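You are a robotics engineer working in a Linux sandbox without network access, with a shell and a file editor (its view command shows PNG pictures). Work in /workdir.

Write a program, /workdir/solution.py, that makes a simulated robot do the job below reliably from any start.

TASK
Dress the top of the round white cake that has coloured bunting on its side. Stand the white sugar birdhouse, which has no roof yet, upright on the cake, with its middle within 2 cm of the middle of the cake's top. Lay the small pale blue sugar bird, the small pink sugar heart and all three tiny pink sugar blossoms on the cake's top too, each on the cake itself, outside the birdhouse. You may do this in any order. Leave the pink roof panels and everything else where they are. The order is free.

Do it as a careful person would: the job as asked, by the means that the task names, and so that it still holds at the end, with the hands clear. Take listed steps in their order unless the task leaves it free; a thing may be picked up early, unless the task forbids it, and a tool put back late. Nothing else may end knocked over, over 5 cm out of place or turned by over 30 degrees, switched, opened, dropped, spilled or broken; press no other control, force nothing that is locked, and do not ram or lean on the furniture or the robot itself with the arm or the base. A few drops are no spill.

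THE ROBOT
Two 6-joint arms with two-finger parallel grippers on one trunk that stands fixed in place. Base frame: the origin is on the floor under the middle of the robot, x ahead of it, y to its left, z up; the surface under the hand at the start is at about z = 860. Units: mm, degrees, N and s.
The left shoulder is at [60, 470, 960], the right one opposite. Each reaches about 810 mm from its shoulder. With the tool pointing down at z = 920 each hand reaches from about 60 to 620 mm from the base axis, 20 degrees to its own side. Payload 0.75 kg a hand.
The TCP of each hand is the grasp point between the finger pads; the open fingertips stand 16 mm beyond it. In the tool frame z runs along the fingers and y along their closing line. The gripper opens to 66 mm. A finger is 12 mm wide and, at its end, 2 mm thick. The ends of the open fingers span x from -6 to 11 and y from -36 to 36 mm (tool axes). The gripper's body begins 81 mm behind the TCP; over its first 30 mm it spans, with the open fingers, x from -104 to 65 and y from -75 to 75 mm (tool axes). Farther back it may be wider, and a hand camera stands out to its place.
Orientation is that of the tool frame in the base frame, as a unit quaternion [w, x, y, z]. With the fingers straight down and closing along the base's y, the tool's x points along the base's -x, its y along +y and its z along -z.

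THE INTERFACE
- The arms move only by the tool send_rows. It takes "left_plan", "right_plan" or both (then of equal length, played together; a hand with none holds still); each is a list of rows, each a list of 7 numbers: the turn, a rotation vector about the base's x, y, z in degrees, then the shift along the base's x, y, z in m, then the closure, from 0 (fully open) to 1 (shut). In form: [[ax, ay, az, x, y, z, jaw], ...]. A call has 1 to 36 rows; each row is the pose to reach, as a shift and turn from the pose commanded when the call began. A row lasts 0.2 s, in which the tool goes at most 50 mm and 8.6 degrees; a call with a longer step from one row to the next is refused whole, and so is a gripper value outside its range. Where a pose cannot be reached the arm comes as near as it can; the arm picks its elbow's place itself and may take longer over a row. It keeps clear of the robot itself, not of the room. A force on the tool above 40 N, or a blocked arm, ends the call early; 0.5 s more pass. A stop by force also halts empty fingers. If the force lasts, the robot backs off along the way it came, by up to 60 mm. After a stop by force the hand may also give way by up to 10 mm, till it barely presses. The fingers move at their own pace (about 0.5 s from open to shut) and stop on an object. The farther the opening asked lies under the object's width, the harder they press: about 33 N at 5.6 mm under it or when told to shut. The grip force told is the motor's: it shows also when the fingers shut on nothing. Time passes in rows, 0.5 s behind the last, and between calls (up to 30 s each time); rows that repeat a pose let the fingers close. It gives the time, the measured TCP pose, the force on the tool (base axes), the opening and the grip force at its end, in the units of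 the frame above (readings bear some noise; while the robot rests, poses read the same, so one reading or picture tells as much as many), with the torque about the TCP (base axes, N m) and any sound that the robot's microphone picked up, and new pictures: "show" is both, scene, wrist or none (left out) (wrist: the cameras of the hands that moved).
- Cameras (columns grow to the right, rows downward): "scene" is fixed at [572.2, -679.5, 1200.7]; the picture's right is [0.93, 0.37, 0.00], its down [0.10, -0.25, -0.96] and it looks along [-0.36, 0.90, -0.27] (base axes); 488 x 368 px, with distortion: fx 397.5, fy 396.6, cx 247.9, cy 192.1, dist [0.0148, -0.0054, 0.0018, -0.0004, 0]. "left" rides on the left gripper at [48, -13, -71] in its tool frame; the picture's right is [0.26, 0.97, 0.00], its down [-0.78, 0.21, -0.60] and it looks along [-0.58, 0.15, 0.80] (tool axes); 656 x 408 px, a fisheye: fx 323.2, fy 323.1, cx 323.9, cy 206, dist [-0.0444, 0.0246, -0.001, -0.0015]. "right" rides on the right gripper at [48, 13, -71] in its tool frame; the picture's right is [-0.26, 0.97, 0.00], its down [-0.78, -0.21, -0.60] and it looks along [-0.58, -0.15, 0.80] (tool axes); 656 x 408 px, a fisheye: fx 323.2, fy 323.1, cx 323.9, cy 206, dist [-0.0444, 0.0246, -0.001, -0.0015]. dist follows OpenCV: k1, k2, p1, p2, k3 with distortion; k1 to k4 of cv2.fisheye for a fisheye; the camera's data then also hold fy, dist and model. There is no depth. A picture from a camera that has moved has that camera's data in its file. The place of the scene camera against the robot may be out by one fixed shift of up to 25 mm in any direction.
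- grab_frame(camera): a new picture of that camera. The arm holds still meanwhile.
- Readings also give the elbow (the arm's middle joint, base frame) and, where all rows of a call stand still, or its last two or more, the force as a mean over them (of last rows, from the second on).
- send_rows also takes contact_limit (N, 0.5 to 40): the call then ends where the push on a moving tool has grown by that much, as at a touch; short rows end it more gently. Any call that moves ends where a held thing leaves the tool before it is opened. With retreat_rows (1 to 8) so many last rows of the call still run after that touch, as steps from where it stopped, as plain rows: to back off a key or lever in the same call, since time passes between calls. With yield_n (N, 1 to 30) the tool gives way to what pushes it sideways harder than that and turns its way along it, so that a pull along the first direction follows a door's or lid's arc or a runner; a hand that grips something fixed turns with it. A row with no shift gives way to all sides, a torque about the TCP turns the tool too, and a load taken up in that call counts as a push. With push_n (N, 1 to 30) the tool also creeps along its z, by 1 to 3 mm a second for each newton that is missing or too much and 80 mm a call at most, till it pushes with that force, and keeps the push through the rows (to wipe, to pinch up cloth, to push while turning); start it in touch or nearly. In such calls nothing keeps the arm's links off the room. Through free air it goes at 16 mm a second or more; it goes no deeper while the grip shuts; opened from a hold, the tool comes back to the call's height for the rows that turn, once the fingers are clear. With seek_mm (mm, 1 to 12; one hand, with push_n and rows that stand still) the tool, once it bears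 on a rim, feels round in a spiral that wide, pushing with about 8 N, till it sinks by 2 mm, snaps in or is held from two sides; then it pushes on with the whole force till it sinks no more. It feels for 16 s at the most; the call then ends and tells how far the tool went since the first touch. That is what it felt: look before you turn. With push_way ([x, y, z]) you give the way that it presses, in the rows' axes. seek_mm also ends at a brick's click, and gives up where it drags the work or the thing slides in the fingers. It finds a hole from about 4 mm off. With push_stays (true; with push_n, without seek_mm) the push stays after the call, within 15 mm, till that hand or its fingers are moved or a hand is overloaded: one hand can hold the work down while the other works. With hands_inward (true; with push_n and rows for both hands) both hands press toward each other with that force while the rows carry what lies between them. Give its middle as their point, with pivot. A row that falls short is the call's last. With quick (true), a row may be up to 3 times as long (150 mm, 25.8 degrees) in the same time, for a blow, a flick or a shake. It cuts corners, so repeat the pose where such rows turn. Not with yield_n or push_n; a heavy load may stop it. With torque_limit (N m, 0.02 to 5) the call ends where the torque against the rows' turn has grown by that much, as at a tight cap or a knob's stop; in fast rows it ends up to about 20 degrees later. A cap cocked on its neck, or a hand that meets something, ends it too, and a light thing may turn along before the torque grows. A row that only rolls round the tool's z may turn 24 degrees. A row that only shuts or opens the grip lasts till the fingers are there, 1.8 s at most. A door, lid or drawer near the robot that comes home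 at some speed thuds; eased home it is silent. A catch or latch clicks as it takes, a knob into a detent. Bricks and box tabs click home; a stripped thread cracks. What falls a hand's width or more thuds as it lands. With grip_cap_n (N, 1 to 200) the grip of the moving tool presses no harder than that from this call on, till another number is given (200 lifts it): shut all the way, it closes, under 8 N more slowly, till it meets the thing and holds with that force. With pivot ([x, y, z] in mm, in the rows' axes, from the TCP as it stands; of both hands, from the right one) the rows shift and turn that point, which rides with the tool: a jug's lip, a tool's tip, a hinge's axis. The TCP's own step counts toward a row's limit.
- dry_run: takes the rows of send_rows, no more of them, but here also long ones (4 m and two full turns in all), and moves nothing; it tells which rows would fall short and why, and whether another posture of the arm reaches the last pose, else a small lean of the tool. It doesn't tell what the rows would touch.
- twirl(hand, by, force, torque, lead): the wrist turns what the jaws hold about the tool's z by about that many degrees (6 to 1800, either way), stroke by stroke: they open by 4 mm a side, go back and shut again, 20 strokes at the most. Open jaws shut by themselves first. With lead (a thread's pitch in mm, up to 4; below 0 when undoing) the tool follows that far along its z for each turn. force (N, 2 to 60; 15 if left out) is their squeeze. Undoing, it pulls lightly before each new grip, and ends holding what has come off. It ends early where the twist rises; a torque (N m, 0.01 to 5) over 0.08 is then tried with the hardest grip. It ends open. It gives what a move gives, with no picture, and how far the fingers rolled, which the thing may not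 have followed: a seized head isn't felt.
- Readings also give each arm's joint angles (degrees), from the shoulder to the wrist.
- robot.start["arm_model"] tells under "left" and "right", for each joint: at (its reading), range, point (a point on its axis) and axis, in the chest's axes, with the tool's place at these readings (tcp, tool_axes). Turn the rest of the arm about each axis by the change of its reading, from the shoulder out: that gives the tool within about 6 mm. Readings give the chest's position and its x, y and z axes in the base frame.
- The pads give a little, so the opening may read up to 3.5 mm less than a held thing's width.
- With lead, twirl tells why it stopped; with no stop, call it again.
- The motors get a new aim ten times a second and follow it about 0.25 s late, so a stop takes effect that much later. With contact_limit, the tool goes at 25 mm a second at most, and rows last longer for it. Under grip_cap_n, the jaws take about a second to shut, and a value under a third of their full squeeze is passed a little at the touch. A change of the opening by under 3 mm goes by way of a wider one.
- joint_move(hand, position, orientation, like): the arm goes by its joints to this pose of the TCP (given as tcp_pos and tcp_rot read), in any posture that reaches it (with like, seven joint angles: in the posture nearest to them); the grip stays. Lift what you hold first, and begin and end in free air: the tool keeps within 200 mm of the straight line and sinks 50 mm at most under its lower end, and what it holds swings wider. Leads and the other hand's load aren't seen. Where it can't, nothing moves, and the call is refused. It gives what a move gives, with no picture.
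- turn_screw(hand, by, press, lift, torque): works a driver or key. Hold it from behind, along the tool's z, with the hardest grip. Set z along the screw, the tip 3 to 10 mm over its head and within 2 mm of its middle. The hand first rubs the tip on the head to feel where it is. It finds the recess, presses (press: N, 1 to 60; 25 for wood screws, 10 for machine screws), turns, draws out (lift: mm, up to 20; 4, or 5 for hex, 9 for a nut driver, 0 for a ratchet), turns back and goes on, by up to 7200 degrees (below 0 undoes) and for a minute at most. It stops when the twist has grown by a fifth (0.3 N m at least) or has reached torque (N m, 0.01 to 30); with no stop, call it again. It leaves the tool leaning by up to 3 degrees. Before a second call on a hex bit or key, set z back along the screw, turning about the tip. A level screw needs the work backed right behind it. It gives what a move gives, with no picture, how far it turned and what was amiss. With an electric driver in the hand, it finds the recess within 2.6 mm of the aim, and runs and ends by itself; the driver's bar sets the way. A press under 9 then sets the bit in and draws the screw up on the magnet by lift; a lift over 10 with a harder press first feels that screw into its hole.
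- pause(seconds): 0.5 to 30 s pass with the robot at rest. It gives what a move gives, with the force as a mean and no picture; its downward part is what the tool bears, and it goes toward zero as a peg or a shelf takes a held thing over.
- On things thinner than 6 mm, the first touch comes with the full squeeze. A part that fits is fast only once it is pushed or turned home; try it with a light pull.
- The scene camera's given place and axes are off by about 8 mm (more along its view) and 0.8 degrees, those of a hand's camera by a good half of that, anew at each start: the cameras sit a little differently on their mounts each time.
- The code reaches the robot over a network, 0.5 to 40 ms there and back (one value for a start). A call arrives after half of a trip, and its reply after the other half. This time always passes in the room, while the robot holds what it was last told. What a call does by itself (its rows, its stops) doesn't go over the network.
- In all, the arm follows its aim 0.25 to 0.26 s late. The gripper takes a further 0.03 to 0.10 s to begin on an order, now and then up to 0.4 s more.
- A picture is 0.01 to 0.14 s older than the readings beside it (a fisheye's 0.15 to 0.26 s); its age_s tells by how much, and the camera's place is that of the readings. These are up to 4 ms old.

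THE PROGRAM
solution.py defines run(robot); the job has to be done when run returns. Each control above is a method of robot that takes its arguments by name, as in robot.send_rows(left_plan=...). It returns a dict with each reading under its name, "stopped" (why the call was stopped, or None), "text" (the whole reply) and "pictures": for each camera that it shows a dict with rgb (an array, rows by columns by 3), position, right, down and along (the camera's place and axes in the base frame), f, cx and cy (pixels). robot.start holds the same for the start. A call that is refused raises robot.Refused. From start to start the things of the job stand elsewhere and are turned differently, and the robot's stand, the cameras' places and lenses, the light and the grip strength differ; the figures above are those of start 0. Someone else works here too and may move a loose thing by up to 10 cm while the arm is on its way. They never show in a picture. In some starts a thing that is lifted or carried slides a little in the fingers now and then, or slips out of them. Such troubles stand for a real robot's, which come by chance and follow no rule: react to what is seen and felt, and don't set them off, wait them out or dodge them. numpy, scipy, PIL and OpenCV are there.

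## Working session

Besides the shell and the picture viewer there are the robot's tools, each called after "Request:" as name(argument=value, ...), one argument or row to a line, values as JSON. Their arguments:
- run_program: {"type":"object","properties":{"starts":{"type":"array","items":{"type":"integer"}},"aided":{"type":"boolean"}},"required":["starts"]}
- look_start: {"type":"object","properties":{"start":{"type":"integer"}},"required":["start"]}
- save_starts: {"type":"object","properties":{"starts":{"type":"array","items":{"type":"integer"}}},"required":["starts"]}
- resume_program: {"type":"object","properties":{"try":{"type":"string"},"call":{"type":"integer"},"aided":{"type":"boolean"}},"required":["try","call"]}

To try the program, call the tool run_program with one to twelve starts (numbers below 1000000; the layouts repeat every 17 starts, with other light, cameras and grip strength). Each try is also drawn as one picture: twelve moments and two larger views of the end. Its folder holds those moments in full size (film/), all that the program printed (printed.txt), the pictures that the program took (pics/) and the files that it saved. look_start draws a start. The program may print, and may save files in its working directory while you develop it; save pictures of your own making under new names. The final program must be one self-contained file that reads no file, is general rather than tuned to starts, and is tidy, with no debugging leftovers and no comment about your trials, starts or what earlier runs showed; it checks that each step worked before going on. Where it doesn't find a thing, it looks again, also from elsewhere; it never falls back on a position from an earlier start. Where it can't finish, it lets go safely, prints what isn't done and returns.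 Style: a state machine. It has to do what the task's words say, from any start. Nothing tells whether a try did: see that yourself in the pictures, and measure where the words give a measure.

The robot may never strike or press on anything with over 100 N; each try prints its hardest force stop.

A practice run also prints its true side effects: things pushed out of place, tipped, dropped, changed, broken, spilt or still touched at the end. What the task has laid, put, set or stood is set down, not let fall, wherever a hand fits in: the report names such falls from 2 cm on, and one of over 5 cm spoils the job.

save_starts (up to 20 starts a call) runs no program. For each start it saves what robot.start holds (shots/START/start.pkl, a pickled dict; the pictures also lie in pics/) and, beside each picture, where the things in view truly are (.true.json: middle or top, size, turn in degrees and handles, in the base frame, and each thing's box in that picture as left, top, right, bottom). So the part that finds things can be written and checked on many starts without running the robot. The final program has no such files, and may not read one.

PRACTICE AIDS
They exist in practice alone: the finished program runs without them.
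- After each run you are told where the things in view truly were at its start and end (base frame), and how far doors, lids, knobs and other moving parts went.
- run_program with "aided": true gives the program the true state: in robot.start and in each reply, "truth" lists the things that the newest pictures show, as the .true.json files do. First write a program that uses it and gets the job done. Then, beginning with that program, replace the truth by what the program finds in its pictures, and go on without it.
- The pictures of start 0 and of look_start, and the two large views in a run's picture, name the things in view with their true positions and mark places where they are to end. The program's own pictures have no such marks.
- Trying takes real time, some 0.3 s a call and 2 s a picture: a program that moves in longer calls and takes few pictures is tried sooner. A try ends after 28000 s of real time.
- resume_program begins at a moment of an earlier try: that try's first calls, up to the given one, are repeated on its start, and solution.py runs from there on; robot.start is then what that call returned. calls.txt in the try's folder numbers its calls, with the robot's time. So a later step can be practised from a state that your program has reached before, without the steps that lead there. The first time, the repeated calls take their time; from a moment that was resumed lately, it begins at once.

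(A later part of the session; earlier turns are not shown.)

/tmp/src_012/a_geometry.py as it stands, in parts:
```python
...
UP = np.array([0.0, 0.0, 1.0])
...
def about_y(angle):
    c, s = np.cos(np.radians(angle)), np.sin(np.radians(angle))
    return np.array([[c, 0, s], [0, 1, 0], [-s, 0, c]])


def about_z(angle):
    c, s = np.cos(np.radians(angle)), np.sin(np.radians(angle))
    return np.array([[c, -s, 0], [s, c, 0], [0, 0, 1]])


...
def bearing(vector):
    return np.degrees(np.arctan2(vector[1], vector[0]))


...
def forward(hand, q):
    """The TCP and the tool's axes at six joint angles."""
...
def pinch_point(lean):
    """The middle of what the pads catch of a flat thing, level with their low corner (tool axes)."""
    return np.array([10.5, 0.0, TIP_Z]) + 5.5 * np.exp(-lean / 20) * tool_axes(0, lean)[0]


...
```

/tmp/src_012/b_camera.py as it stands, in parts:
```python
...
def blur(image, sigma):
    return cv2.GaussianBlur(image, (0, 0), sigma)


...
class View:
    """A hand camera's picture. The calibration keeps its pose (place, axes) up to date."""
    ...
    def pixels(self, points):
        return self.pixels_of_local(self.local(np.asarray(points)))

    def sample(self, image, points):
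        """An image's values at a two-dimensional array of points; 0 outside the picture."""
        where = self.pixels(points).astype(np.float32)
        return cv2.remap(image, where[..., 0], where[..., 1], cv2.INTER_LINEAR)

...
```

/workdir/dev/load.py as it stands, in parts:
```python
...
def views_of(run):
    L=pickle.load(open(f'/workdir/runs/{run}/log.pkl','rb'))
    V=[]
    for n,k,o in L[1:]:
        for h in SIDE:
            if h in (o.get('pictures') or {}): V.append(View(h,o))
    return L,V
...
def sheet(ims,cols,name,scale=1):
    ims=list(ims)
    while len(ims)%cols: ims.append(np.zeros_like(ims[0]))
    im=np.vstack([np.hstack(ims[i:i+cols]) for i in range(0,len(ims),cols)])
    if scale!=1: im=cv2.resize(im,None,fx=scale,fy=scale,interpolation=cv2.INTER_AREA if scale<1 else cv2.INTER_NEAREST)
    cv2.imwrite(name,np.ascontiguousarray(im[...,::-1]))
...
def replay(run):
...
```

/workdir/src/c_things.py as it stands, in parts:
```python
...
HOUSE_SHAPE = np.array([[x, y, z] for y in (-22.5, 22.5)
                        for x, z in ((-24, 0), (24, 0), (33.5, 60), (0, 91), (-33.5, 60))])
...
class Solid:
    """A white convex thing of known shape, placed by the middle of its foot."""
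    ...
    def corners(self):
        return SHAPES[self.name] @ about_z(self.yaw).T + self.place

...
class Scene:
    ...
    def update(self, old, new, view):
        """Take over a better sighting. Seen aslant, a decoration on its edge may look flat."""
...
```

View /workdir/runs/015_start18/film.png

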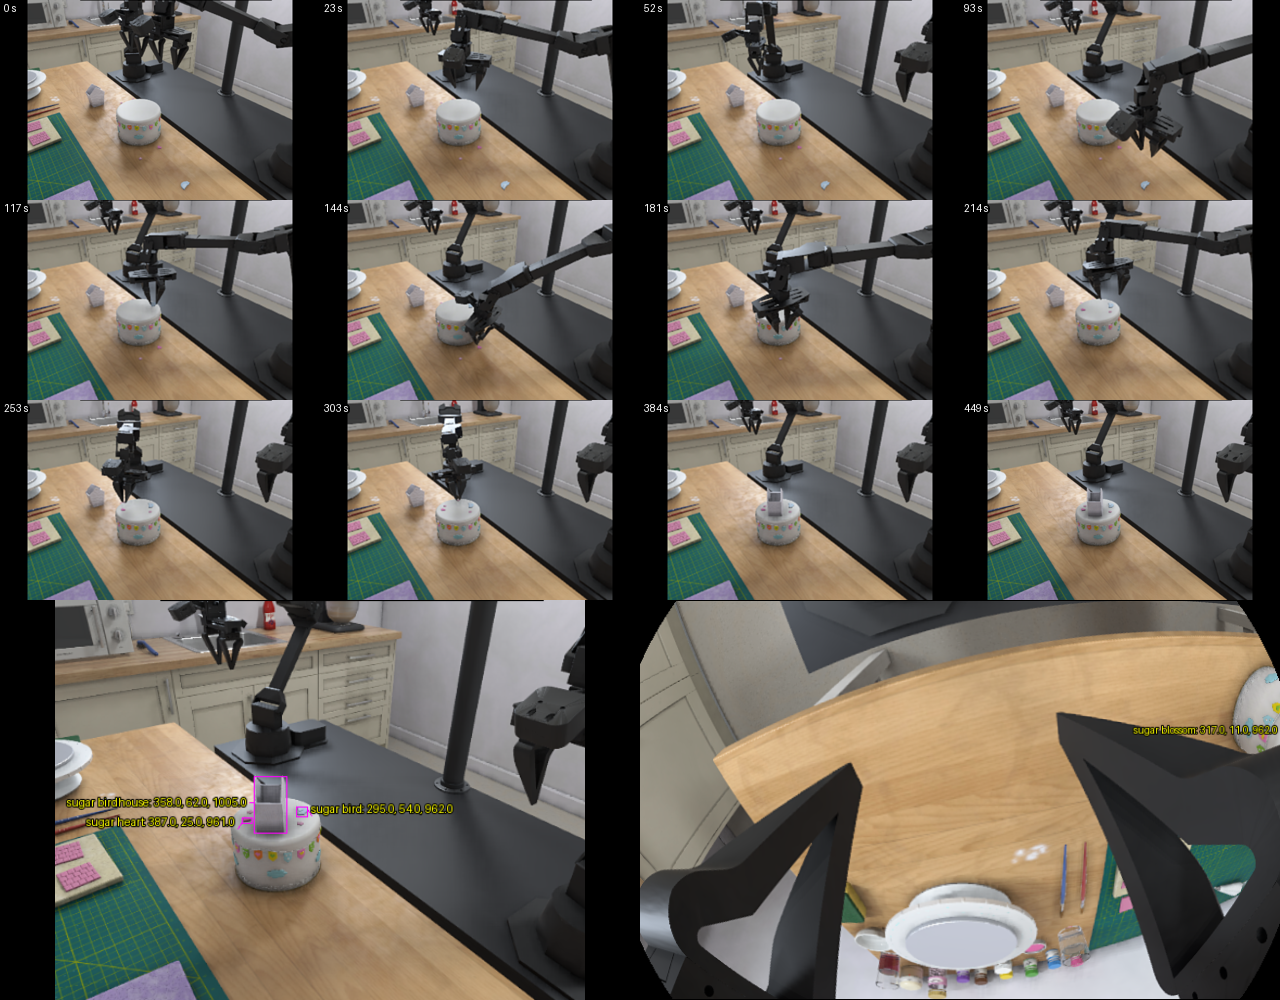

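```bash
cd /workdir && for r in runs/0{08,09,12,15}_start*; do echo "== $r"; awk '/^lay birdhouse/{f=1} f&&/lay \[|touch/{print} /^verify birdhouse/{f=0}' $r/log.txt | awk 'NR==1{print} {l=$0} END{print l}' | cut -c1-120; awk '/^verify birdhouse/{f=1} f&&/house fit/{print} /^choose/{f=0}' $r/log.txt | tail -1; done 2>/dev/null | paste - - - - | cut -c1-260; ls runs/015_start18
```

```text
== runs/008_start0		== runs/008_start15	
== runs/008_start6		== runs/009_start1	   lay [ 347.79   49.69 1028.     60.     26.  ] 45.7
   touch 1040.0 [ 0.35 -0.1  -2.27] 9.8	== runs/009_start10	   lay [ 344.22   -3.68 1028.     55.     15.  ] 45.2	   touch 1040.0 [-1.21  1.36 -1.53] 9.5
== runs/009_start11	   lay [ 338.14   -4.09 1028.     55.     15.  ] 45.5	   touch 1040.0 [-1.79  1.27  1.13] 10.9	== runs/009_start12
   lay [ 341.52    0.26 1028.     55.     15.  ] 45.6	   touch 1024.0 [-1.52  0.47  3.2 ] 10.8	== runs/009_start13	   lay [ 340.34   -2.73 1028.     55.     15.  ] 45.0
   touch 1028.0 [-0.95  0.8   5.43] 11.7	== runs/009_start15	   lay [ 343.22   -0.19 1028.     60.     15.  ] 45.1	   touch 1040.0 [-1.66  0.91  0.74] 9.9
== runs/009_start16	   lay [ 340.07    0.47 1028.     55.     15.  ] 45.6	   touch 1040.0 [-0.47  1.2  -0.39] 9.1	== runs/009_start3
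   lay [ 348.98   53.15 1033.     60.     31.  ] 45.4	   touch 1029.0 [ 1.21 -1.11  3.86] 6.0	== runs/009_start4	   lay [ 343.81   -2.18 1028.     55.     15.  ] 45.2
   touch 1040.0 [-1.61  1.04  0.26] 11.7	== runs/009_start7	   lay [ 338.56   -3.46 1028.     55.     15.  ] 45.3	   touch 1026.0 [-1.81  0.39  5.06] 10.8
== runs/009_start8	   lay [ 341.04   -1.22 1028.     55.     15.  ] 45.3	   touch 1026.0 [-0.79  0.71  3.39] 11.7	== runs/009_start9
   lay [ 389.09   -1.42 1028.     70.     26.  ] 45.2	   touch 1024.0 [0.23 0.75 7.61] 9.0	== runs/012_start10	   lay [343.62  -5.65 982.    55.     8.  ] 45.4
   touch 997.0 [-2.25  1.76 -0.53] 6.5	   house fit [ -3.32  -1.1  100.  ] 58 46 0.76	== runs/012_start13	   lay [341.88  -3.68 982.    50.     8.  ] 45.4
   touch 997.0 [-0.84  1.17  1.93] 8.0	   house fit [  2.65  -0.57 100.  ] 52 49 0.79	== runs/012_start14	   lay [342.82  -6.1  982.    50.     8.  ] 45.2
   touch 977.0 [-0.51  0.13  3.45] 8.3	   house fit [  0.54  -1.69 100.  ] 52 47 0.75	== runs/012_start15	   lay [344.5   -1.76 982.    60.    15.  ] 45.4
   touch 987.0 [-0.7   0.31 -3.49] 3.5	   house fit [  1.93   0.33 100.  ] 63 51 0.75	== runs/012_start17	   lay [344.78  -1.22 982.    50.    15.  ] 45.5
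   touch 979.0 [0.65 0.71 1.57] 9.6	   house fit [  2.49   1.55 100.  ] 53 49 0.79	== runs/012_start18	   lay [347.04  49.31 982.    60.    21.  ] 45.3
   touch 995.0 [-1.5  -0.04  4.95] 6.9	   house fit [ -2.02   0.5  100.  ] 60 24 0.0	== runs/012_start2	   lay [ 344.11   -1.17 1016.     65.     15.  ] 45.3
   touch 1021.0 [-1.88  0.57  3.14] 12.2	   house fit [ -2.64   0.91 100.  ] 66 30 0.71	== runs/012_start23	   lay [341.41   2.16 982.    50.    15.  ] 45.4
   touch 991.0 [-0.89  1.3  -4.31] 6.3	   house fit [  0.64   2.59 100.  ] 53 49 0.77	== runs/012_start25	   lay [340.58  -2.08 982.    60.    15.  ] 45.5
   touch 995.0 [-1.29  1.09 -2.85] 1.6	   house fit [  4.85  -0.91 100.  ] 63 50 0.77	== runs/012_start3	   lay [347.63  52.62 982.    70.    26.  ] 45.6
   touch 977.0 [-0.55  1.08  1.61] 8.5	   house fit [ -1.53   1.68 100.  ] 67 29 0.71	== runs/012_start5	   lay [337.09  -0.44 982.    60.     8.  ] 45.6
   touch 975.0 [ 0.36 -0.27  4.67] 9.0	   house fit [ -1.96  -0.92 100.  ] 62 50 0.77	== runs/012_start7	   lay [339.5   -5.69 982.    55.     8.  ] 45.5
   touch 985.0 [ 1.63 -1.25 15.04] 16.6	   house fit [  1.09  -6.54 100.  ] 58 51 0.78	== runs/015_start10	   lay [342.67  -4.97 982.    65.    21.  ] 45.7
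   touch 2 -1.6 [-1.   -2.25 -7.54] 6.5 419.5	   house fit [ -1.82  -2.21 100.  ] 67 29 0.68	== runs/015_start14	   lay [342.09  -4.53 982.    65.    21.  ] 45.5
   touch 4 4.5 [-0.75 -2.31 -6.05] 9.9 443.6	   house fit [ -2.66  -4.53 100.  ] 66 45 0.77	== runs/015_start18	   lay [348.08  48.56 982.    55.    31.  ] 45.2
   touch 4 26.4 [ 5.48 -1.31 -5.52] 13.5 365.1	   house fit [ 17.41  13.97 100.  ] 50 26 0.68		
calls.txt
film
film.png
log.pkl
log.txt
pics
printed.txt
solution.py
```

```bash
cd /workdir && cat /tmp/h3.py; cat /tmp/v.py; python /tmp/v.py 015_start18 "[31,32,33,34,35,36]" 2 0.9
```

```text
exec(open('/workdir/dev/load.py').read())
ims=[]
for run,i,hs in (('012_start18',32,(60,70,80)),('012_start14',49,(22,)),('012_start2',None,(22,56)),('012_start3',None,(22,)),('012_start23',36,(22,)),('012_start7',None,(22,))):
    L,V,C=replay(run)
    if i is None: i=[j for j,v in enumerate(V) if 43<v.opening<47][0]
    v=V[i];tcp,A=forward(v.hand,v.joints+C.offsets[v.hand])
    lean=np.degrees(np.arccos(-A[2,2]));yaw=bearing(A[:,1])-90
    p=tcp+A@pinch_point(lean);print(run,i,p,lean,yaw)
    im=v.rgb.copy()
    for h,col in zip(hs,((255,0,0),(0,200,0),(0,0,255))):
        c=Solid('birdhouse',p-h*UP,yaw).corners()
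        for a,b in [(k,(k+1)%5) for k in range(5)]+[(5+k,5+(k+1)%5) for k in range(5)]+[(k,k+5) for k in (0,1,2,4)]:
            px=v.pixels(c[a]+np.linspace(0,1,20)[:,None]*(c[b]-c[a]))
            cv2.polylines(im,[np.int32(px)],False,col,1)
    ims.append(im)
sheet(ims,2,'/tmp/a.png')
exec(open('/workdir/dev/load.py').read())
L,V=views_of(sys.argv[1])
idx=eval(sys.argv[2]);print(len(V))
ims=[]
for i in idx:
    im=V[i].rgb.copy();cv2.putText(im,str(i),(5,25),0,0.8,(255,255,0),2);ims.append(im)
sheet(ims,int(sys.argv[3]) if len(sys.argv)>3 else 3,'/tmp/a.png',float(sys.argv[4]) if len(sys.argv)>4 else 0.8)
46
```

View /tmp/a.png

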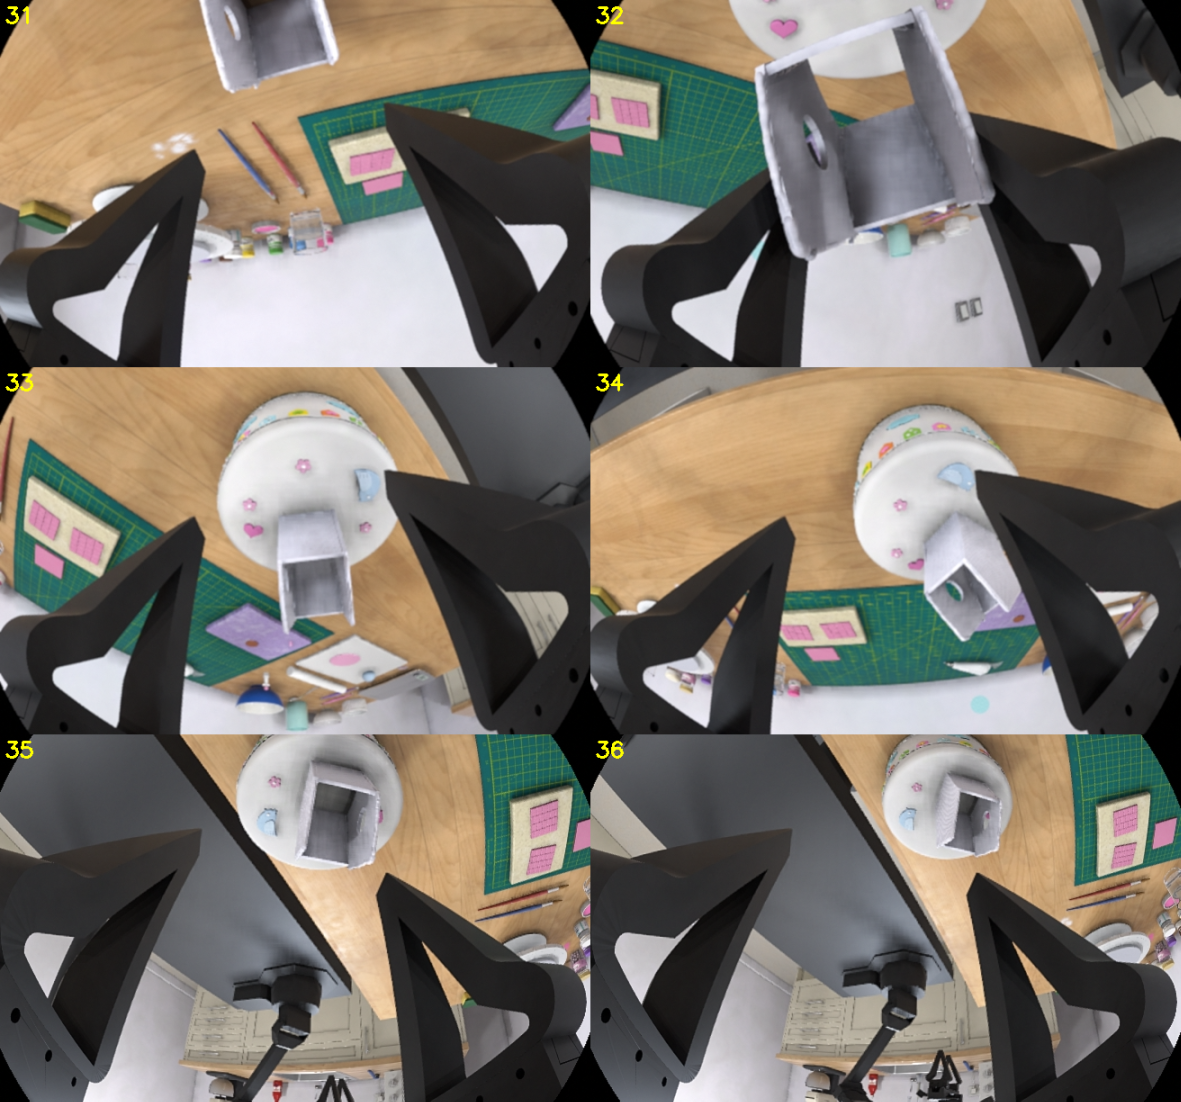

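```bash
cd /workdir && for s in 10 14; do awk '/^take birdhouse/{f=1} f' runs/015_start$s/log.txt | cut -c1-150 | head -32; done
```

```text
take birdhouse [ 356. -238.  973.   -2.   21.]
   lower 79.0 [-0.13 -0.1   1.17] 6.6
   lower 34.5 [-0.82  0.6   0.74] 5.9
   lower 4 [-1.33  0.96  0.07] 7.2
   lower 0 [-0.95  0.87 -0.43] 7.0
   close 45.7 10.6 [-1.04  0.25 -2.03] 3.9 400.8
   close 45.7 10.9 [-1.04  0.25 -2.03] 4.6 401.7
   width 45.7 45.0 [-1.04  0.25 -2.03]
carry birdhouse [ 355. -238.  897.   -2.   21.]
   [pic 38 call 166 t 409.8]
lay birdhouse [ 343.   -5. 1059.   65.   21.]
   lay [342.67  -4.97 982.    65.    21.  ] 45.7
   lower 69.0 [ 2.84 -0.55 -5.38] 7.5
   lower 64.0 [ 1.37 -0.36 -7.54] 7.0
   touch 13 16.5 [-0.18 -1.52 -7.54] 4.4 416.2
   touch 5 1.8 [-0.99 -2.48 -7.54] 3.1 417.7
   touch 2 -1.3 [-0.93 -2.21 -7.54] 4.4 418.6
   touch 2 -1.6 [-1.   -2.25 -7.54] 6.5 419.5
verify birdhouse [ 343.   -5. 1076.   65.   21.]
   [pic 39 call 177 t 428.0]
   house fit [ -1.82  -2.21 100.  ] 67 29 0.68
choose birdhouse [ 296.  -82. 1068.   59.    8.]
   pieces [('bird', [307.0, 29.0, 960.0], 1), ('heart', [376.0, -44.0, 960.0], 1), ('blossom', [391.0, -3.0, 960.0], 1), ('blossom', [319.0, -47.0, 96
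inspect birdhouse [ 296.  -82. 1068.   59.    8.]
   [pic 40 call 179 t 439.1]
   house fit [ -0.51  -1.73 100.  ] 65 51 0.76
choose birdhouse [ 297.   72. 1068.  -59.    8.]
   pieces [('bird', [305.0, 31.0, 960.0], 1), ('heart', [376.0, -42.0, 960.0], 1), ('blossom', [391.0, -1.0, 960.0], 1), ('blossom', [318.0, -45.0, 96
inspect birdhouse [ 297.   72. 1068.  -59.    8.]
   [pic 41 call 180 t 443.6]
   house fit [  0.78   7.25 100.  ] 61 27 0.67
choose birdhouse [ 372.   80. 1068. -109.    8.]
take birdhouse [ 474. -200.  973.   -2.   21.]
   lower 79.0 [ 0.14 -0.19 -0.75] 6.8
   lower 34.5 [-0.26  0.17 -0.65] 7.0
   lower 4 [-0.67  1.43  0.39] 6.2
   lower 0 [-0.35  1.06  0.22] 7.3
   close 45.3 9.8 [ 1.12 -0.15 -0.88] 5.5 420.4
   close 45.3 9.6 [ 1.12 -0.15 -0.88] 4.7 421.3
   width 45.3 45.0 [ 1.12 -0.15 -0.88]
carry birdhouse [ 474. -200.  897.   -2.   21.]
   [pic 41 call 184 t 429.4]
lay birdhouse [ 342.   -5. 1059.   65.   21.]
   lay [342.09  -4.53 982.    65.    21.  ] 45.5
   lower 69.0 [ 0.77 -0.8  -0.94] 7.5
   lower 64.0 [ 0.56  0.63 -6.05] 9.0
   touch 13 17.9 [-0.47 -1.73 -6.05] 5.1 436.0
   touch 5 5.4 [-0.55 -2.27 -6.05] 2.2 437.6
   touch 3 5.1 [-0.8  -2.55 -6.05] 8.9 438.8
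   touch 4 4.5 [-0.92 -2.52 -6.05] 6.9 440.1
   touch 2 4.4 [-0.79 -2.35 -6.05] 13.4 441.0
   touch 4 4.4 [-0.75 -2.31 -6.05] 11.9 442.3
   touch 4 4.5 [-0.75 -2.31 -6.05] 9.9 443.6
verify birdhouse [ 342.   -5. 1076.   65.   21.]
   [pic 42 call 198 t 452.7]
   house fit [ -1.93  -2.87 100.  ] 65 29 0.66
   [pic 43 call 199 t 457.1]
   house fit [ -2.66  -4.53 100.  ] 66 45 0.77
choose birdhouse [ 253.  -18. 1068.    9.    8.]
   pieces [('bird', [295.0, 14.0, 960.0], 1), ('blossom', [369.0, 37.0, 960.0], 1), ('heart', [390.0, -1.0, 960.0], 1), ('blossom', [373.0, -35.0, 960
inspect birdhouse [ 253.  -18. 1068.    9.    8.]
   [pic 44 call 201 t 469.4]
   house fit [ -2.64  -1.3  100.  ] 63 32 0.64
choose birdhouse [ 372.   80. 1068. -109.    8.]
```

```bash
cd /workdir && cat > /tmp/h4.py <<'E'
exec(open('/workdir/dev/load.py').read())
ims=[]
for run,i,s in (('015_start18',32,30),('012_start18',32,42)):
    L,V,C=replay(run)
    v=V[i];tcp,A=forward(v.hand,v.joints+C.offsets[v.hand])
    lean=np.degrees(np.arccos(-A[2,2]));yaw=bearing(A[:,1])-90
    p=tcp+A@pinch_point(lean);print(run,i,p,lean,yaw)
    for d,col in ((-UP*s,(255,0,0)),(A[:,2]*s/-A[2,2],(0,0,255))):
        im=v.rgb.copy()
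        c=Solid('birdhouse',p-22*UP+d,yaw).corners()
        for a,b in [(k,(k+1)%5) for k in range(5)]+[(5+k,5+(k+1)%5) for k in range(5)]+[(k,k+5) for k in (0,1,2,4)]:
            px=v.pixels(c[a]+np.linspace(0,1,20)[:,None]*(c[b]-c[a]))
            cv2.polylines(im,[np.int32(px)],False,col,1)
        ims.append(im)
sheet(ims,2,'/tmp/a.png')
E
python /tmp/h4.py
```

```text
015_start18 32 [ 350.81   45.7  1053.08] 30.705217604569825 54.38783331315577
012_start18 32 [ 351.48   45.83 1012.14] 20.90659213291708 59.46234056217031
```

View /tmp/a.png

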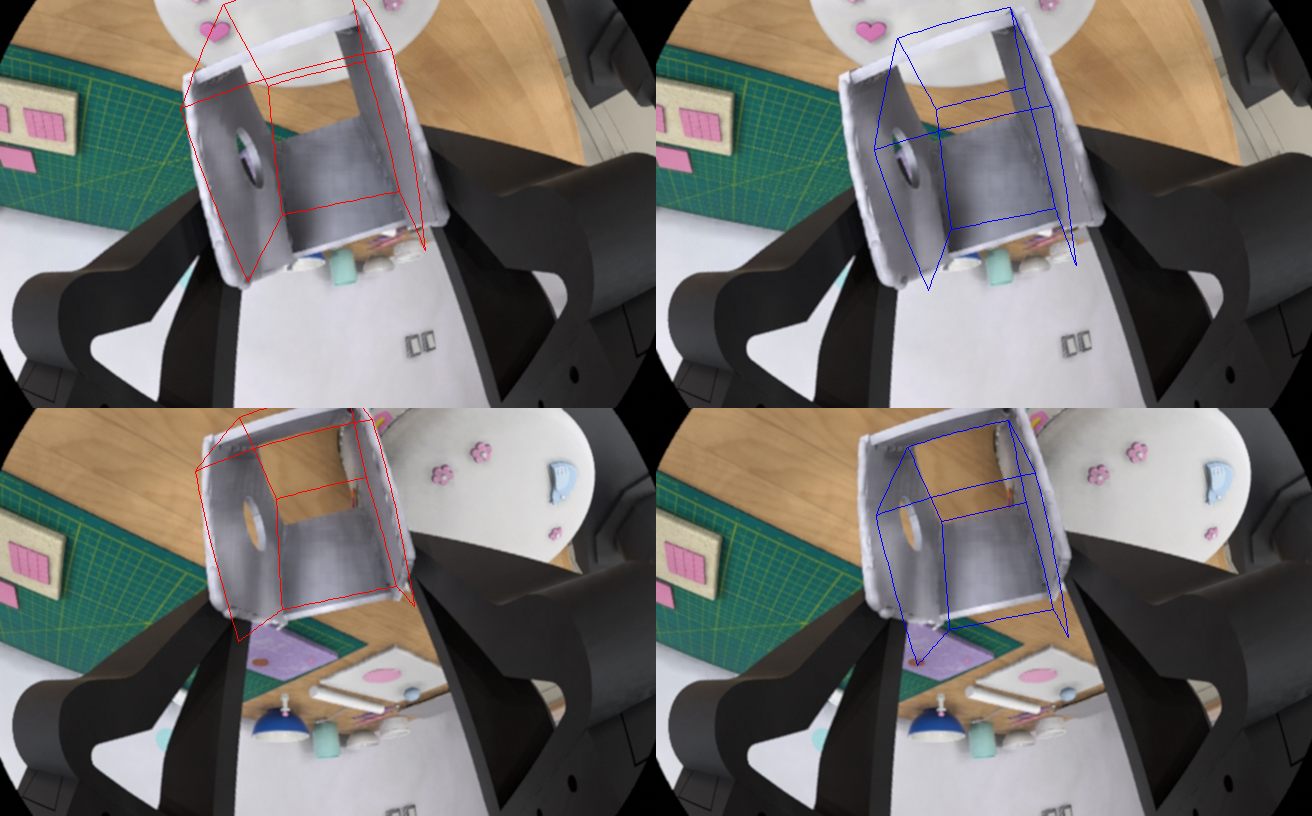

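```bash
cd /workdir && cat > /tmp/h5.py <<'E'
exec(open('/workdir/dev/load.py').read())
ims=[]
for run,i,obs in (('015_start18',32,[((-33.5,1,60),(185,75)),((-33.5,-1,60),(367,10)),((33.5,1,60),(242,287)),((33.5,-1,60),(447,225)),((22,.9,0),(278,143)),((22,-.9,0),(365,120))]),
                  ('012_start18',32,[((-33.5,1,60),(205,30)),((33.5,1,60),(228,210)),((33.5,-1,60),(412,172)),((22,.9,0),(287,116)),((22,-.9,0),(357,100))])):
    L,V,C=replay(run)
    v=V[i];tcp,A=forward(v.hand,v.joints+C.offsets[v.hand])
    lean=np.degrees(np.arccos(-A[2,2]));yaw=bearing(A[:,1])-90
    p=tcp+A@pinch_point(lean)
    X=np.array([o[0] for o in obs])*[1,-22.5,1];U=np.array([o[1] for o in obs])
    def world(X,c): return p+((X-[0,0,22])@about_y(c[2]).T+[c[0],0,c[1]])@about_z(yaw).T
    best=None
    for sg in (1,-1):
        r=least_squares(lambda c:(v.pixels(world(X*[1,sg,1],c))-U).ravel(),[0,-30,0])
        if best is None or r.cost<best.cost: best=r
    print(run,lean,best.x,best.fun.round(),'foot',(world(np.zeros((1,3)),best.x)[0]-p)@about_z(yaw))
    im=v.rgb.copy();c=world(HOUSE_SHAPE,best.x)
    for a,b in [(k,(k+1)%5) for k in range(5)]+[(5+k,5+(k+1)%5) for k in range(5)]+[(k,k+5) for k in (0,1,2,4)]:
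        px=v.pixels(c[a]+np.linspace(0,1,20)[:,None]*(c[b]-c[a]))
        cv2.polylines(im,[np.int32(px)],False,(255,0,0),1)
    ims.append(im)
sheet(ims,2,'/tmp/a.png')
E
python /tmp/h5.py
```

```text
015_start18 30.705217604569825 [  8.27 -17.51 -28.33] [-12.  -7.  11.  -5.  32. -18. -31.  18.   8.   3.  11.   5.] foot [ 18.71   0.   -36.88]
012_start18 20.90659213291708 [  4.31 -40.67 -25.54] [ -9. -19.  39.  -2. -11.   8.   0.   4.  12.   1.] foot [ 13.8   -0.   -60.52]
```

View /tmp/a.png

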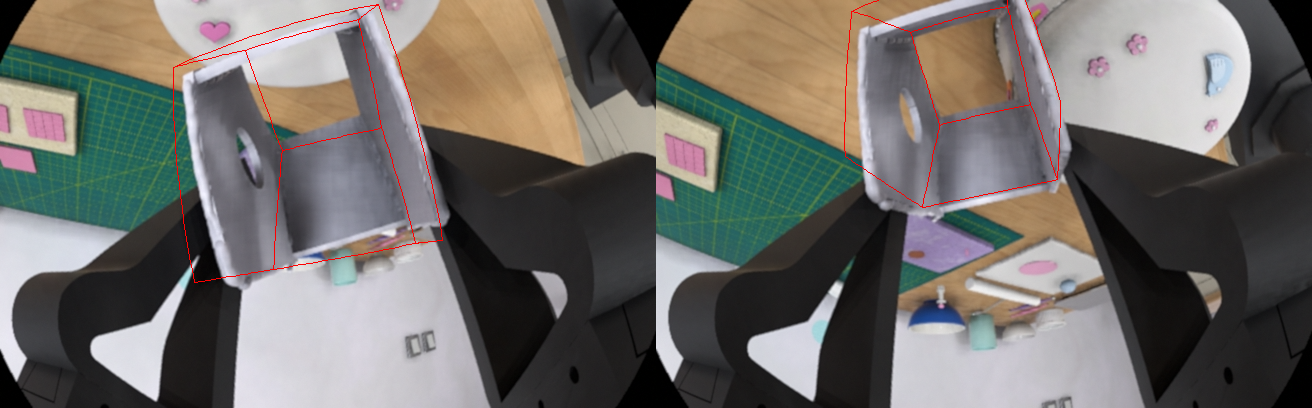

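```bash
cd /workdir && python - <<'E'
s=open('/tmp/h5.py').read()
a=s.index("for run,i,obs"); b=s.index("    L,V,C=replay")
s=s[:a]+"""for run,i,obs in (('015_start18',32,[((-33.5,1,60),(185,75)),((-33.5,-1,60),(367,10)),((0,1,91),(236,287)),((0,-1,91),(447,222)),((31,.9,60),(292,252)),((31,-.9,60),(405,222)),((22,.9,0),(278,143)),((22,-.9,0),(365,120))]),
                  ('012_start18',32,[((-33.5,1,60),(205,30)),((0,1,91),(212,190)),((0,-1,91),(414,150)),((33.5,1,60),(270,215)),((33.5,-1,60),(402,188)),((22,.9,0),(287,116)),((22,-.9,0),(357,100))])):
"""+s[b:]
open('/tmp/h5.py','w').write(s)
E
python /tmp/h5.py
```

```text
015_start18 30.705217604569825 [ 12.43 -23.23 -24.34] [  2.   1.  11.   9. -20. -14. -14.  12.  -8.  -3.  -2.   5.   9.  -7.   8.  -4.] foot [ 21.49   0.   -43.27]
012_start18 20.90659213291708 [  7.15 -41.44 -18.7 ] [-5.  3. -1.  2. -4. -2.  6. -2. -1.  0.  1.  1. 11. -2.] foot [ 14.2   -0.   -62.28]
```

View /tmp/a.png

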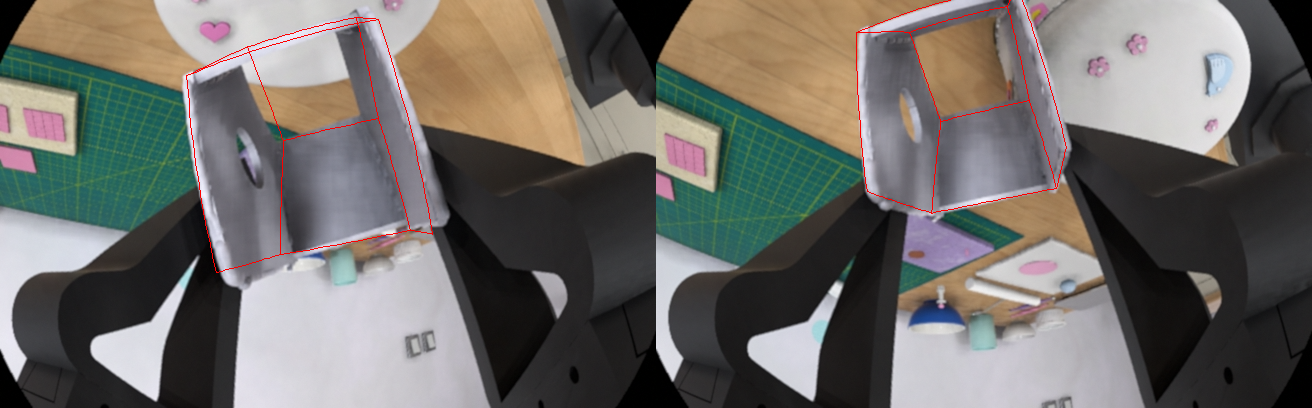

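```bash
cd /workdir && cat > /tmp/h6.py <<'E'
exec(open('/workdir/dev/load.py').read())
D=[]
for d in sorted(glob.glob('/workdir/runs/0[01][259]_start*')):
    run=os.path.basename(d)
    if not run[:3] in ('009','012','015') or not os.path.exists(d+'/log.pkl'): continue
    try: L,V,C=replay(run)
    except Exception as e: print(run,e); continue
    for j,v in enumerate(V):
        if 43<v.opening<47:
            tcp,A=forward(v.hand,v.joints+C.offsets[v.hand])
            D.append((run,j,{k:x for k,x in v.__dict__.items() if k!='rays'},tcp,A))
pickle.dump(D,open('/tmp/held.pkl','wb'));print([(d[0],d[1]) for d in D])
E
time python /tmp/h6.py
cat > /tmp/h7.py <<'E'
exec(open('/workdir/dev/load.py').read())
ims=[]
for run,j,vd,tcp,A in pickle.load(open('/tmp/held.pkl','rb')):
    im=vd['rgb'].copy();cv2.putText(im,run[:3]+'_'+run[9:]+' %d'%np.degrees(np.arccos(-A[2,2])),(5,395),0,1.2,(255,0,0),3);ims.append(im)
sheet(ims,4,'/tmp/a.png',0.55)
E
python /tmp/h7.py
```

```text
[('009_start1', 35), ('009_start10', 14), ('009_start10', 68), ('009_start11', 32), ('009_start12', 38), ('009_start13', 31), ('009_start15', 44), ('009_start16', 32), ('009_start3', 35), ('009_start4', 35), ('009_start7', 31), ('009_start8', 35), ('009_start9', 32), ('012_start10', 54), ('012_start13', 28), ('012_start14', 49), ('012_start15', 35), ('012_start17', 32), ('012_start18', 32), ('012_start2', 35), ('012_start23', 36), ('012_start25', 42), ('012_start3', 32), ('012_start5', 61), ('012_start7', 34), ('015_start10', 38), ('015_start14', 41), ('015_start18', 32)]
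real	1m33.364s
user	1m30.253s
sys	0m2.144s
```

View /tmp/a.png

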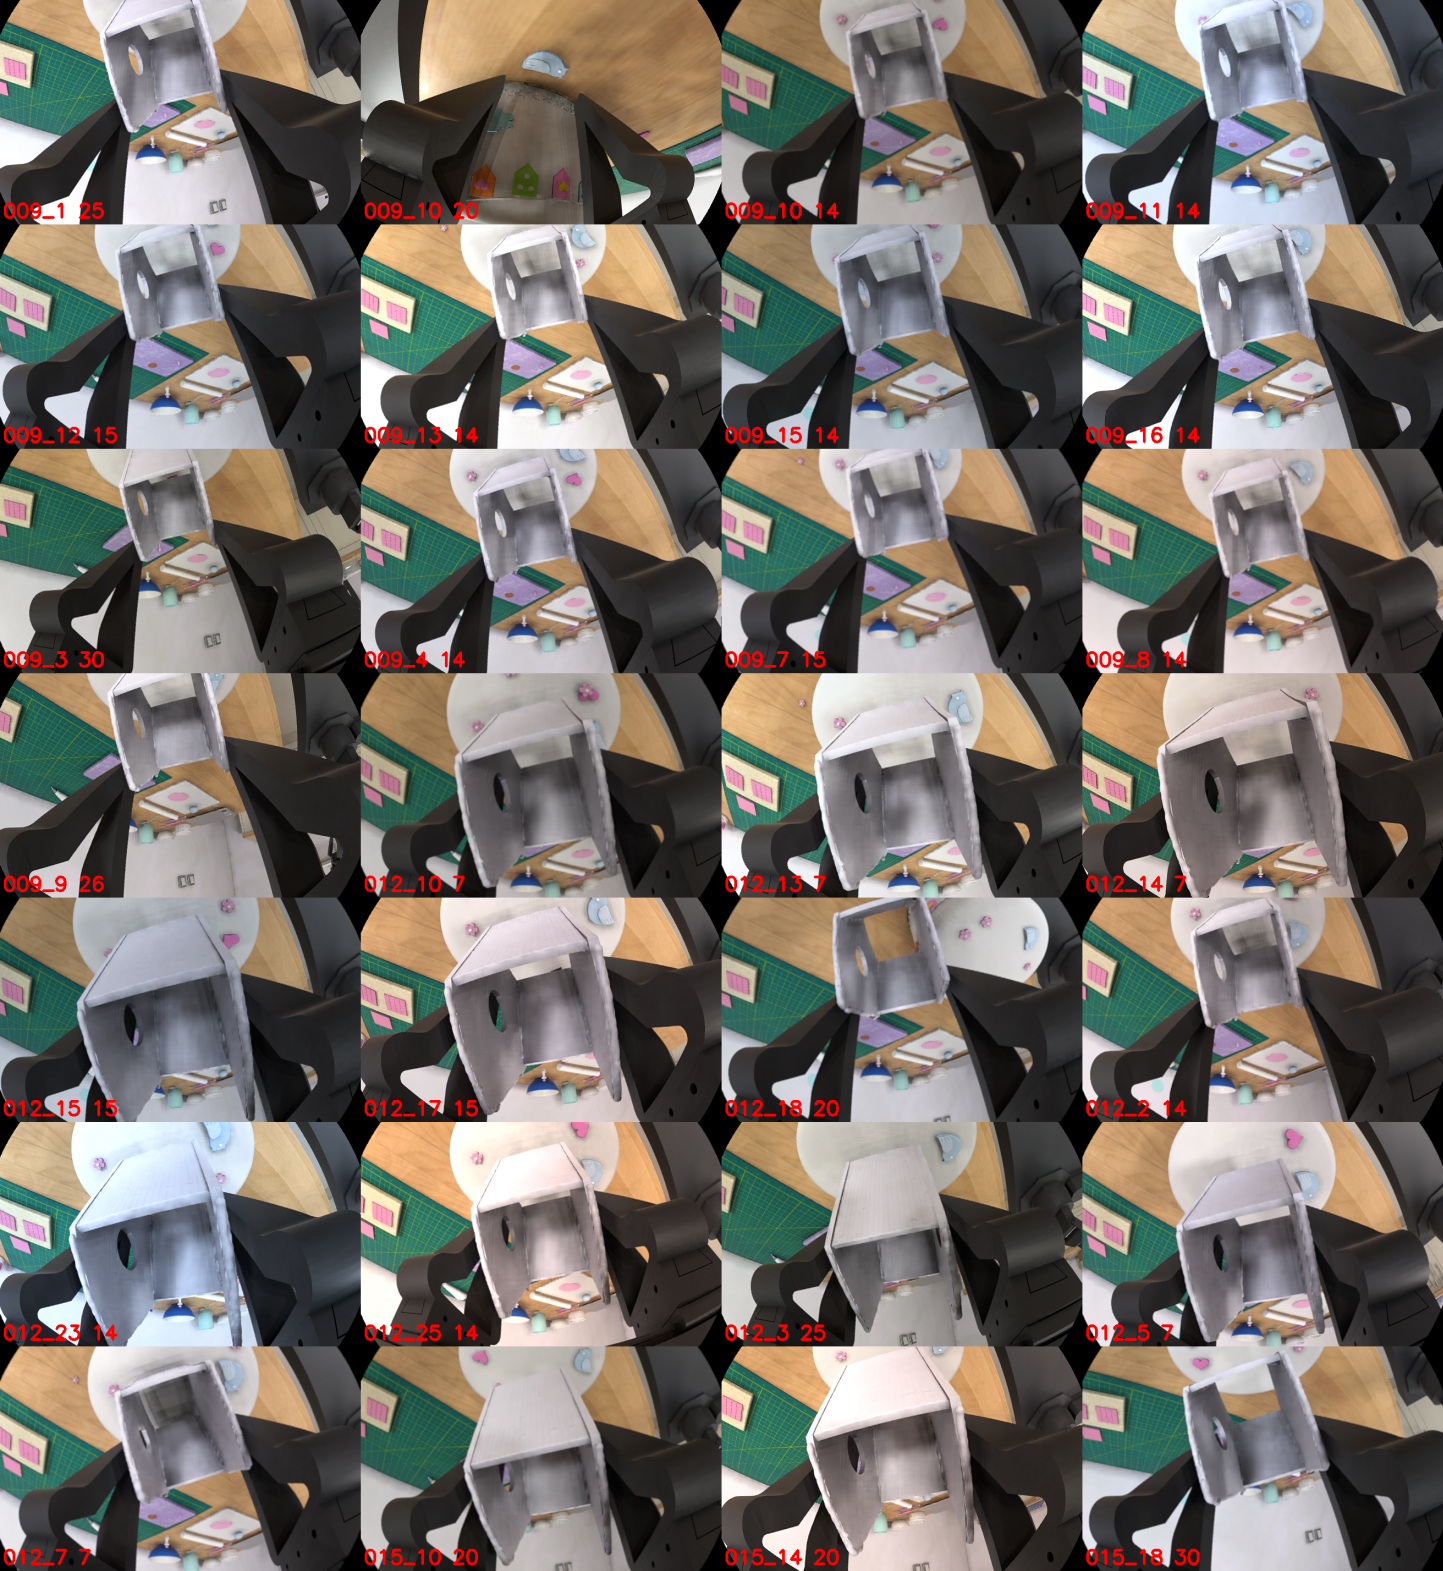

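```bash
cd /workdir && cat > /tmp/h8.py <<'E'
exec(open('/workdir/dev/load.py').read())
def rim():
    shares=np.linspace(0.05,0.95,8)[:,None]
    P,O=[],[]
    for x,y in itertools.product((-1,1),(-1,1)):
        a,b=np.array([33*x,21*y,60.]),np.array([0,21*y,91.])
        P.append(a+shares*(b-a));O.append(np.tile([0,y,0],(8,1)))
    for x in (-1,1):
        a,b=np.array([32*x,-19,60.]),np.array([32*x,19,60.])
        P.append(a+shares*(b-a));O.append(np.tile([x,0,0],(8,1)))
    return np.vstack(P),np.vstack(O)
P,O=rim()
def fit(v,p,yaw,h):
    Lg=np.log(blur(v.rgb.min(-1).astype(np.float32),1.5)+20)
    pts=(np.stack([P,P-3.2*O,P+3.2*O])-[0,0,45]).astype(np.float32)
    best=np.array([0,-25.,0]);out=[]
    for steps,ns in (((2,2,4),(12,22,11)),((.7,.7,1.3),(4,4,4))):
        f,u,pit=[b+s*np.arange(-n,n+1) for b,s,n in zip(best,steps,ns)]
        sh=np.array([[a,0,b+45-h] for a in f for b in u])@about_z(yaw).T+p
        S=[]
        for t in pit:
            X=(pts@(about_z(yaw)@about_y(t)).T).reshape(-1,3)
            val=v.sample(Lg,(sh[:,None]+X).astype(np.float32)).reshape(len(sh),3,-1)
            ok=val.min(1)>2
            S.append(((np.clip(val[:,0]-val[:,1],-.3,.25)+np.clip(val[:,0]-val[:,2],-.3,.35))*ok).mean(-1))
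        S=np.array(S).reshape(len(pit),len(f),len(u))
        k,i,j=np.unravel_index(S.argmax(),S.shape);best=np.array([f[i],u[j],pit[k]])
        if not out:
            S2=S.copy();S2[max(k-3,0):k+4,max(i-3,0):i+4,max(j-3,0):j+4]=-1;out.append(S2.max())
    return best,S.max(),out[0]
ims=[]
for run,j,vd,tcp,A in pickle.load(open('/tmp/held.pkl','rb')):
    if (run,j)==('009_start10',14): continue
    v=View.__new__(View);v.__dict__.update(vd)
    lean=np.degrees(np.arccos(-A[2,2]));yaw=bearing(A[:,1])-90
    p=tcp+A@pinch_point(lean);t=time.time()
    c,s,s2=fit(v,p,yaw,22)
    print(run,'lean %.0f'%lean,c,'score %.2f second %.2f t %.1f'%(s,s2,time.time()-t))
    im=v.rgb.copy();C=((HOUSE_SHAPE-[0,0,45])@about_y(c[2]).T+[c[0],0,c[1]+45-22])@about_z(yaw).T+p
    for a,b in [(k,(k+1)%5) for k in range(5)]+[(5+k,5+(k+1)%5) for k in range(5)]+[(k,k+5) for k in (0,1,2,4)]:
        px=v.pixels(C[a]+np.linspace(0,1,20)[:,None]*(C[b]-C[a]))
        cv2.polylines(im,[np.int32(px)],False,(255,0,0),2)
    cv2.putText(im,run[:3]+'_'+run[9:],(5,395),0,1.2,(255,0,0),3);ims.append(im[:,:520])
sheet(ims[7:],5,'/tmp/a.png',0.55)
E
python /tmp/h8.py
```

```text
009_start1 lean 26 [  1.4 -47.7  -1.3] score 0.36 second 0.24 t 0.4
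009_start10 lean 15 [ -1.3 -47.7   2.7] score 0.34 second 0.28 t 0.5
009_start11 lean 14 [ -2.7 -44.9   1.3] score 0.30 second 0.22 t 0.5
009_start12 lean 15 [  0.  -44.3   2.6] score 0.33 second 0.23 t 0.5
009_start13 lean 15 [ -0.7 -49.6   2.6] score 0.33 second 0.25 t 0.5
009_start15 lean 15 [ -0.7 -42.9   2.6] score 0.32 second 0.24 t 0.5
009_start16 lean 15 [ -2.1 -43.6   1.3] score 0.32 second 0.24 t 0.4
009_start3 lean 31 [  1.4 -53.7  -1.3] score 0.38 second 0.28 t 0.4
009_start4 lean 15 [  0.  -46.3   0. ] score 0.35 second 0.26 t 0.6
009_start7 lean 15 [ -3.3 -49.    1.3] score 0.29 second 0.23 t 0.5
009_start8 lean 14 [ -2.  -46.3   1.3] score 0.33 second 0.25 t 0.4
009_start9 lean 27 [  0.6 -50.3  -1.3] score 0.32 second 0.21 t 0.4
012_start10 lean 8 [-0.7 -1.   0. ] score 0.26 second 0.21 t 0.4
012_start13 lean 8 [-1.4  1.   0. ] score 0.29 second 0.20 t 0.4
012_start14 lean 8 [ 0.7 -0.4 -1.3] score 0.26 second 0.20 t 0.6
012_start15 lean 15 [-12.8  -9.8  -1.3] score 0.18 second 0.16 t 0.6
012_start17 lean 15 [ 6.1  3.1 -1.2] score 0.24 second 0.17 t 0.5
012_start18 lean 21 [ -0.7 -41.  -16. ] score 0.44 second 0.26 t 0.4
012_start2 lean 14 [ -3.4 -40.9   0. ] score 0.33 second 0.23 t 0.4
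012_start23 lean 15 [  2.6  -7.6 -30.7] score 0.19 second 0.16 t 0.4
012_start25 lean 14 [ 0. -1.  0.] score 0.27 second 0.18 t 0.5
012_start3 lean 25 [  1.4 -11.7 -47.9] score 0.20 second 0.18 t 0.5
012_start5 lean 7 [-4.7 -8.3 -5.4] score 0.21 second 0.18 t 0.6
012_start7 lean 8 [  4.7 -15.7 -26.8] score 0.21 second 0.20 t 0.5
015_start10 lean 21 [ -0.1  -8.3 -24. ] score 0.18 second 0.17 t 0.4
015_start14 lean 21 [-1.3 -7.   0. ] score 0.22 second 0.17 t 0.4
015_start18 lean 31 [  1.3 -25.7 -27.9] score 0.24 second 0.17 t 0.4
```

View /tmp/a.png

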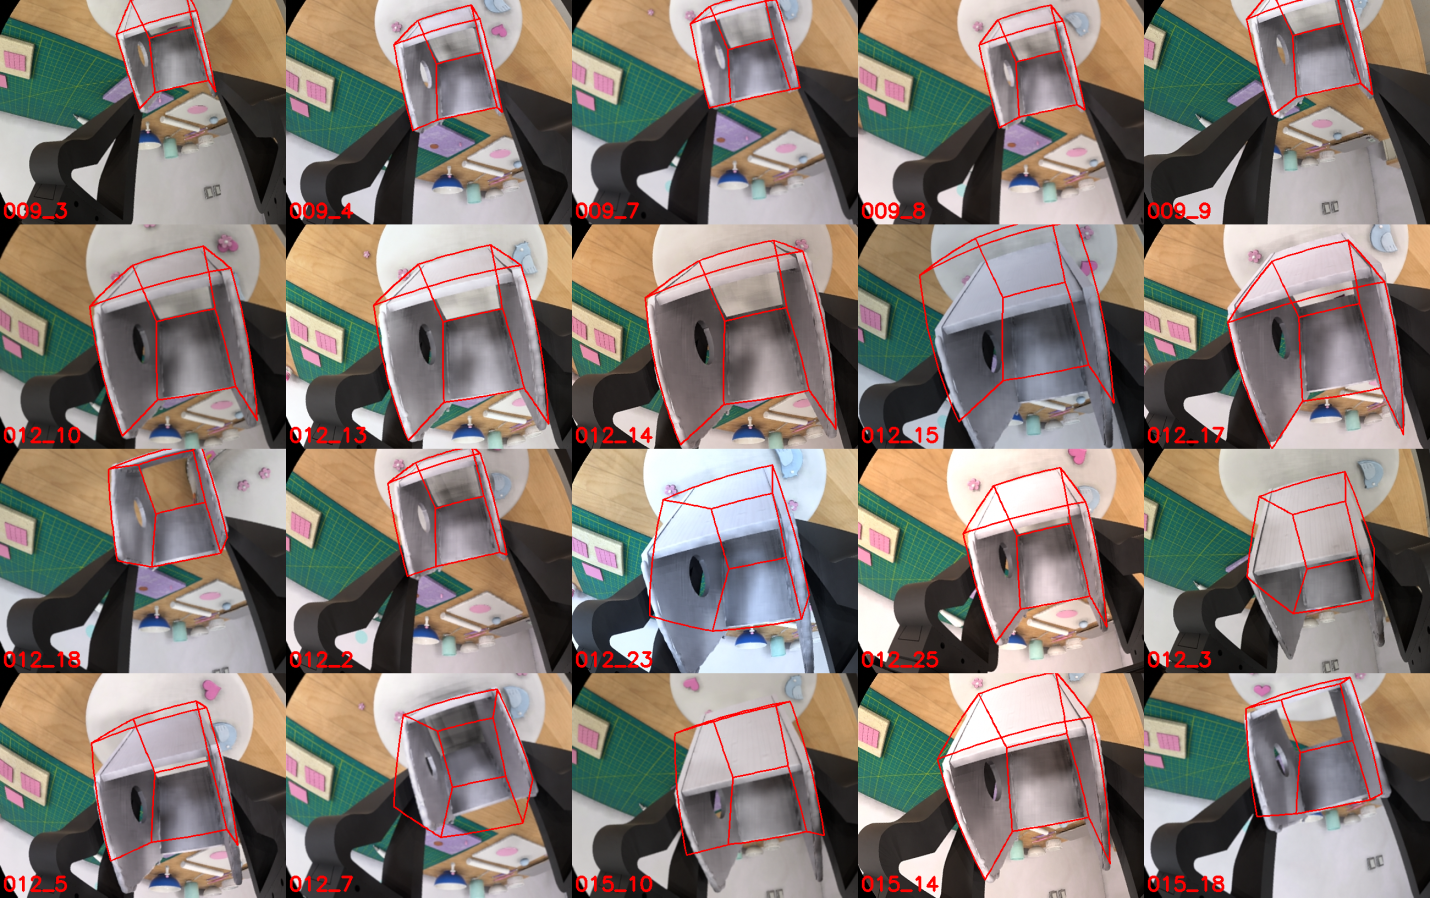

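```bash
cd /workdir && cat > /tmp/h9.py <<'E'
exec(open('/workdir/dev/load.py').read())
ims=[]
for run,j,vd,tcp,A in pickle.load(open('/tmp/held.pkl','rb')):
    if run not in ('012_start15','012_start23','012_start3','012_start5','015_start10','012_start7'): continue
    v=View.__new__(View);v.__dict__.update(vd)
    lean=np.degrees(np.arccos(-A[2,2]));yaw=bearing(A[:,1])-90
    p=tcp+A@pinch_point(lean);print(run,lean,((v.place-p)@about_z(yaw)).round(1),np.degrees(np.arcsin(A[2,1])).round(1))
    im=v.rgb.copy();C=(HOUSE_SHAPE-[0,0,22])@about_z(yaw).T+p
    for a,b in [(k,(k+1)%5) for k in range(5)]+[(5+k,5+(k+1)%5) for k in range(5)]+[(k,k+5) for k in (0,1,2,4)]:
        px=v.pixels(C[a]+np.linspace(0,1,20)[:,None]*(C[b]-C[a]))
        cv2.polylines(im,[np.int32(px)],False,(255,0,0),1)
    cv2.putText(im,run[:3]+'_'+run[9:],(5,395),0,1.,(255,0,0),2);ims.append(im[:,60:560])
sheet(ims,3,'/tmp/a.png',1)
E
python /tmp/h9.py
```

```text
012_start15 15.039635621926758 [-58.6  12.8  69.9] 0.1
012_start23 14.707473595575198 [-57.2  17.4  72.3] -0.3
012_start3 25.434706481892054 [-80.7  13.8  69.9] 0.4
012_start5 7.491180803060653 [-60.3  16.6  83.8] 0.0
012_start7 7.926000844808374 [-52.7  10.5  84.3] -0.3
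015_start10 20.62522202105962 [-70.4  11.6  68.9] -0.1
```

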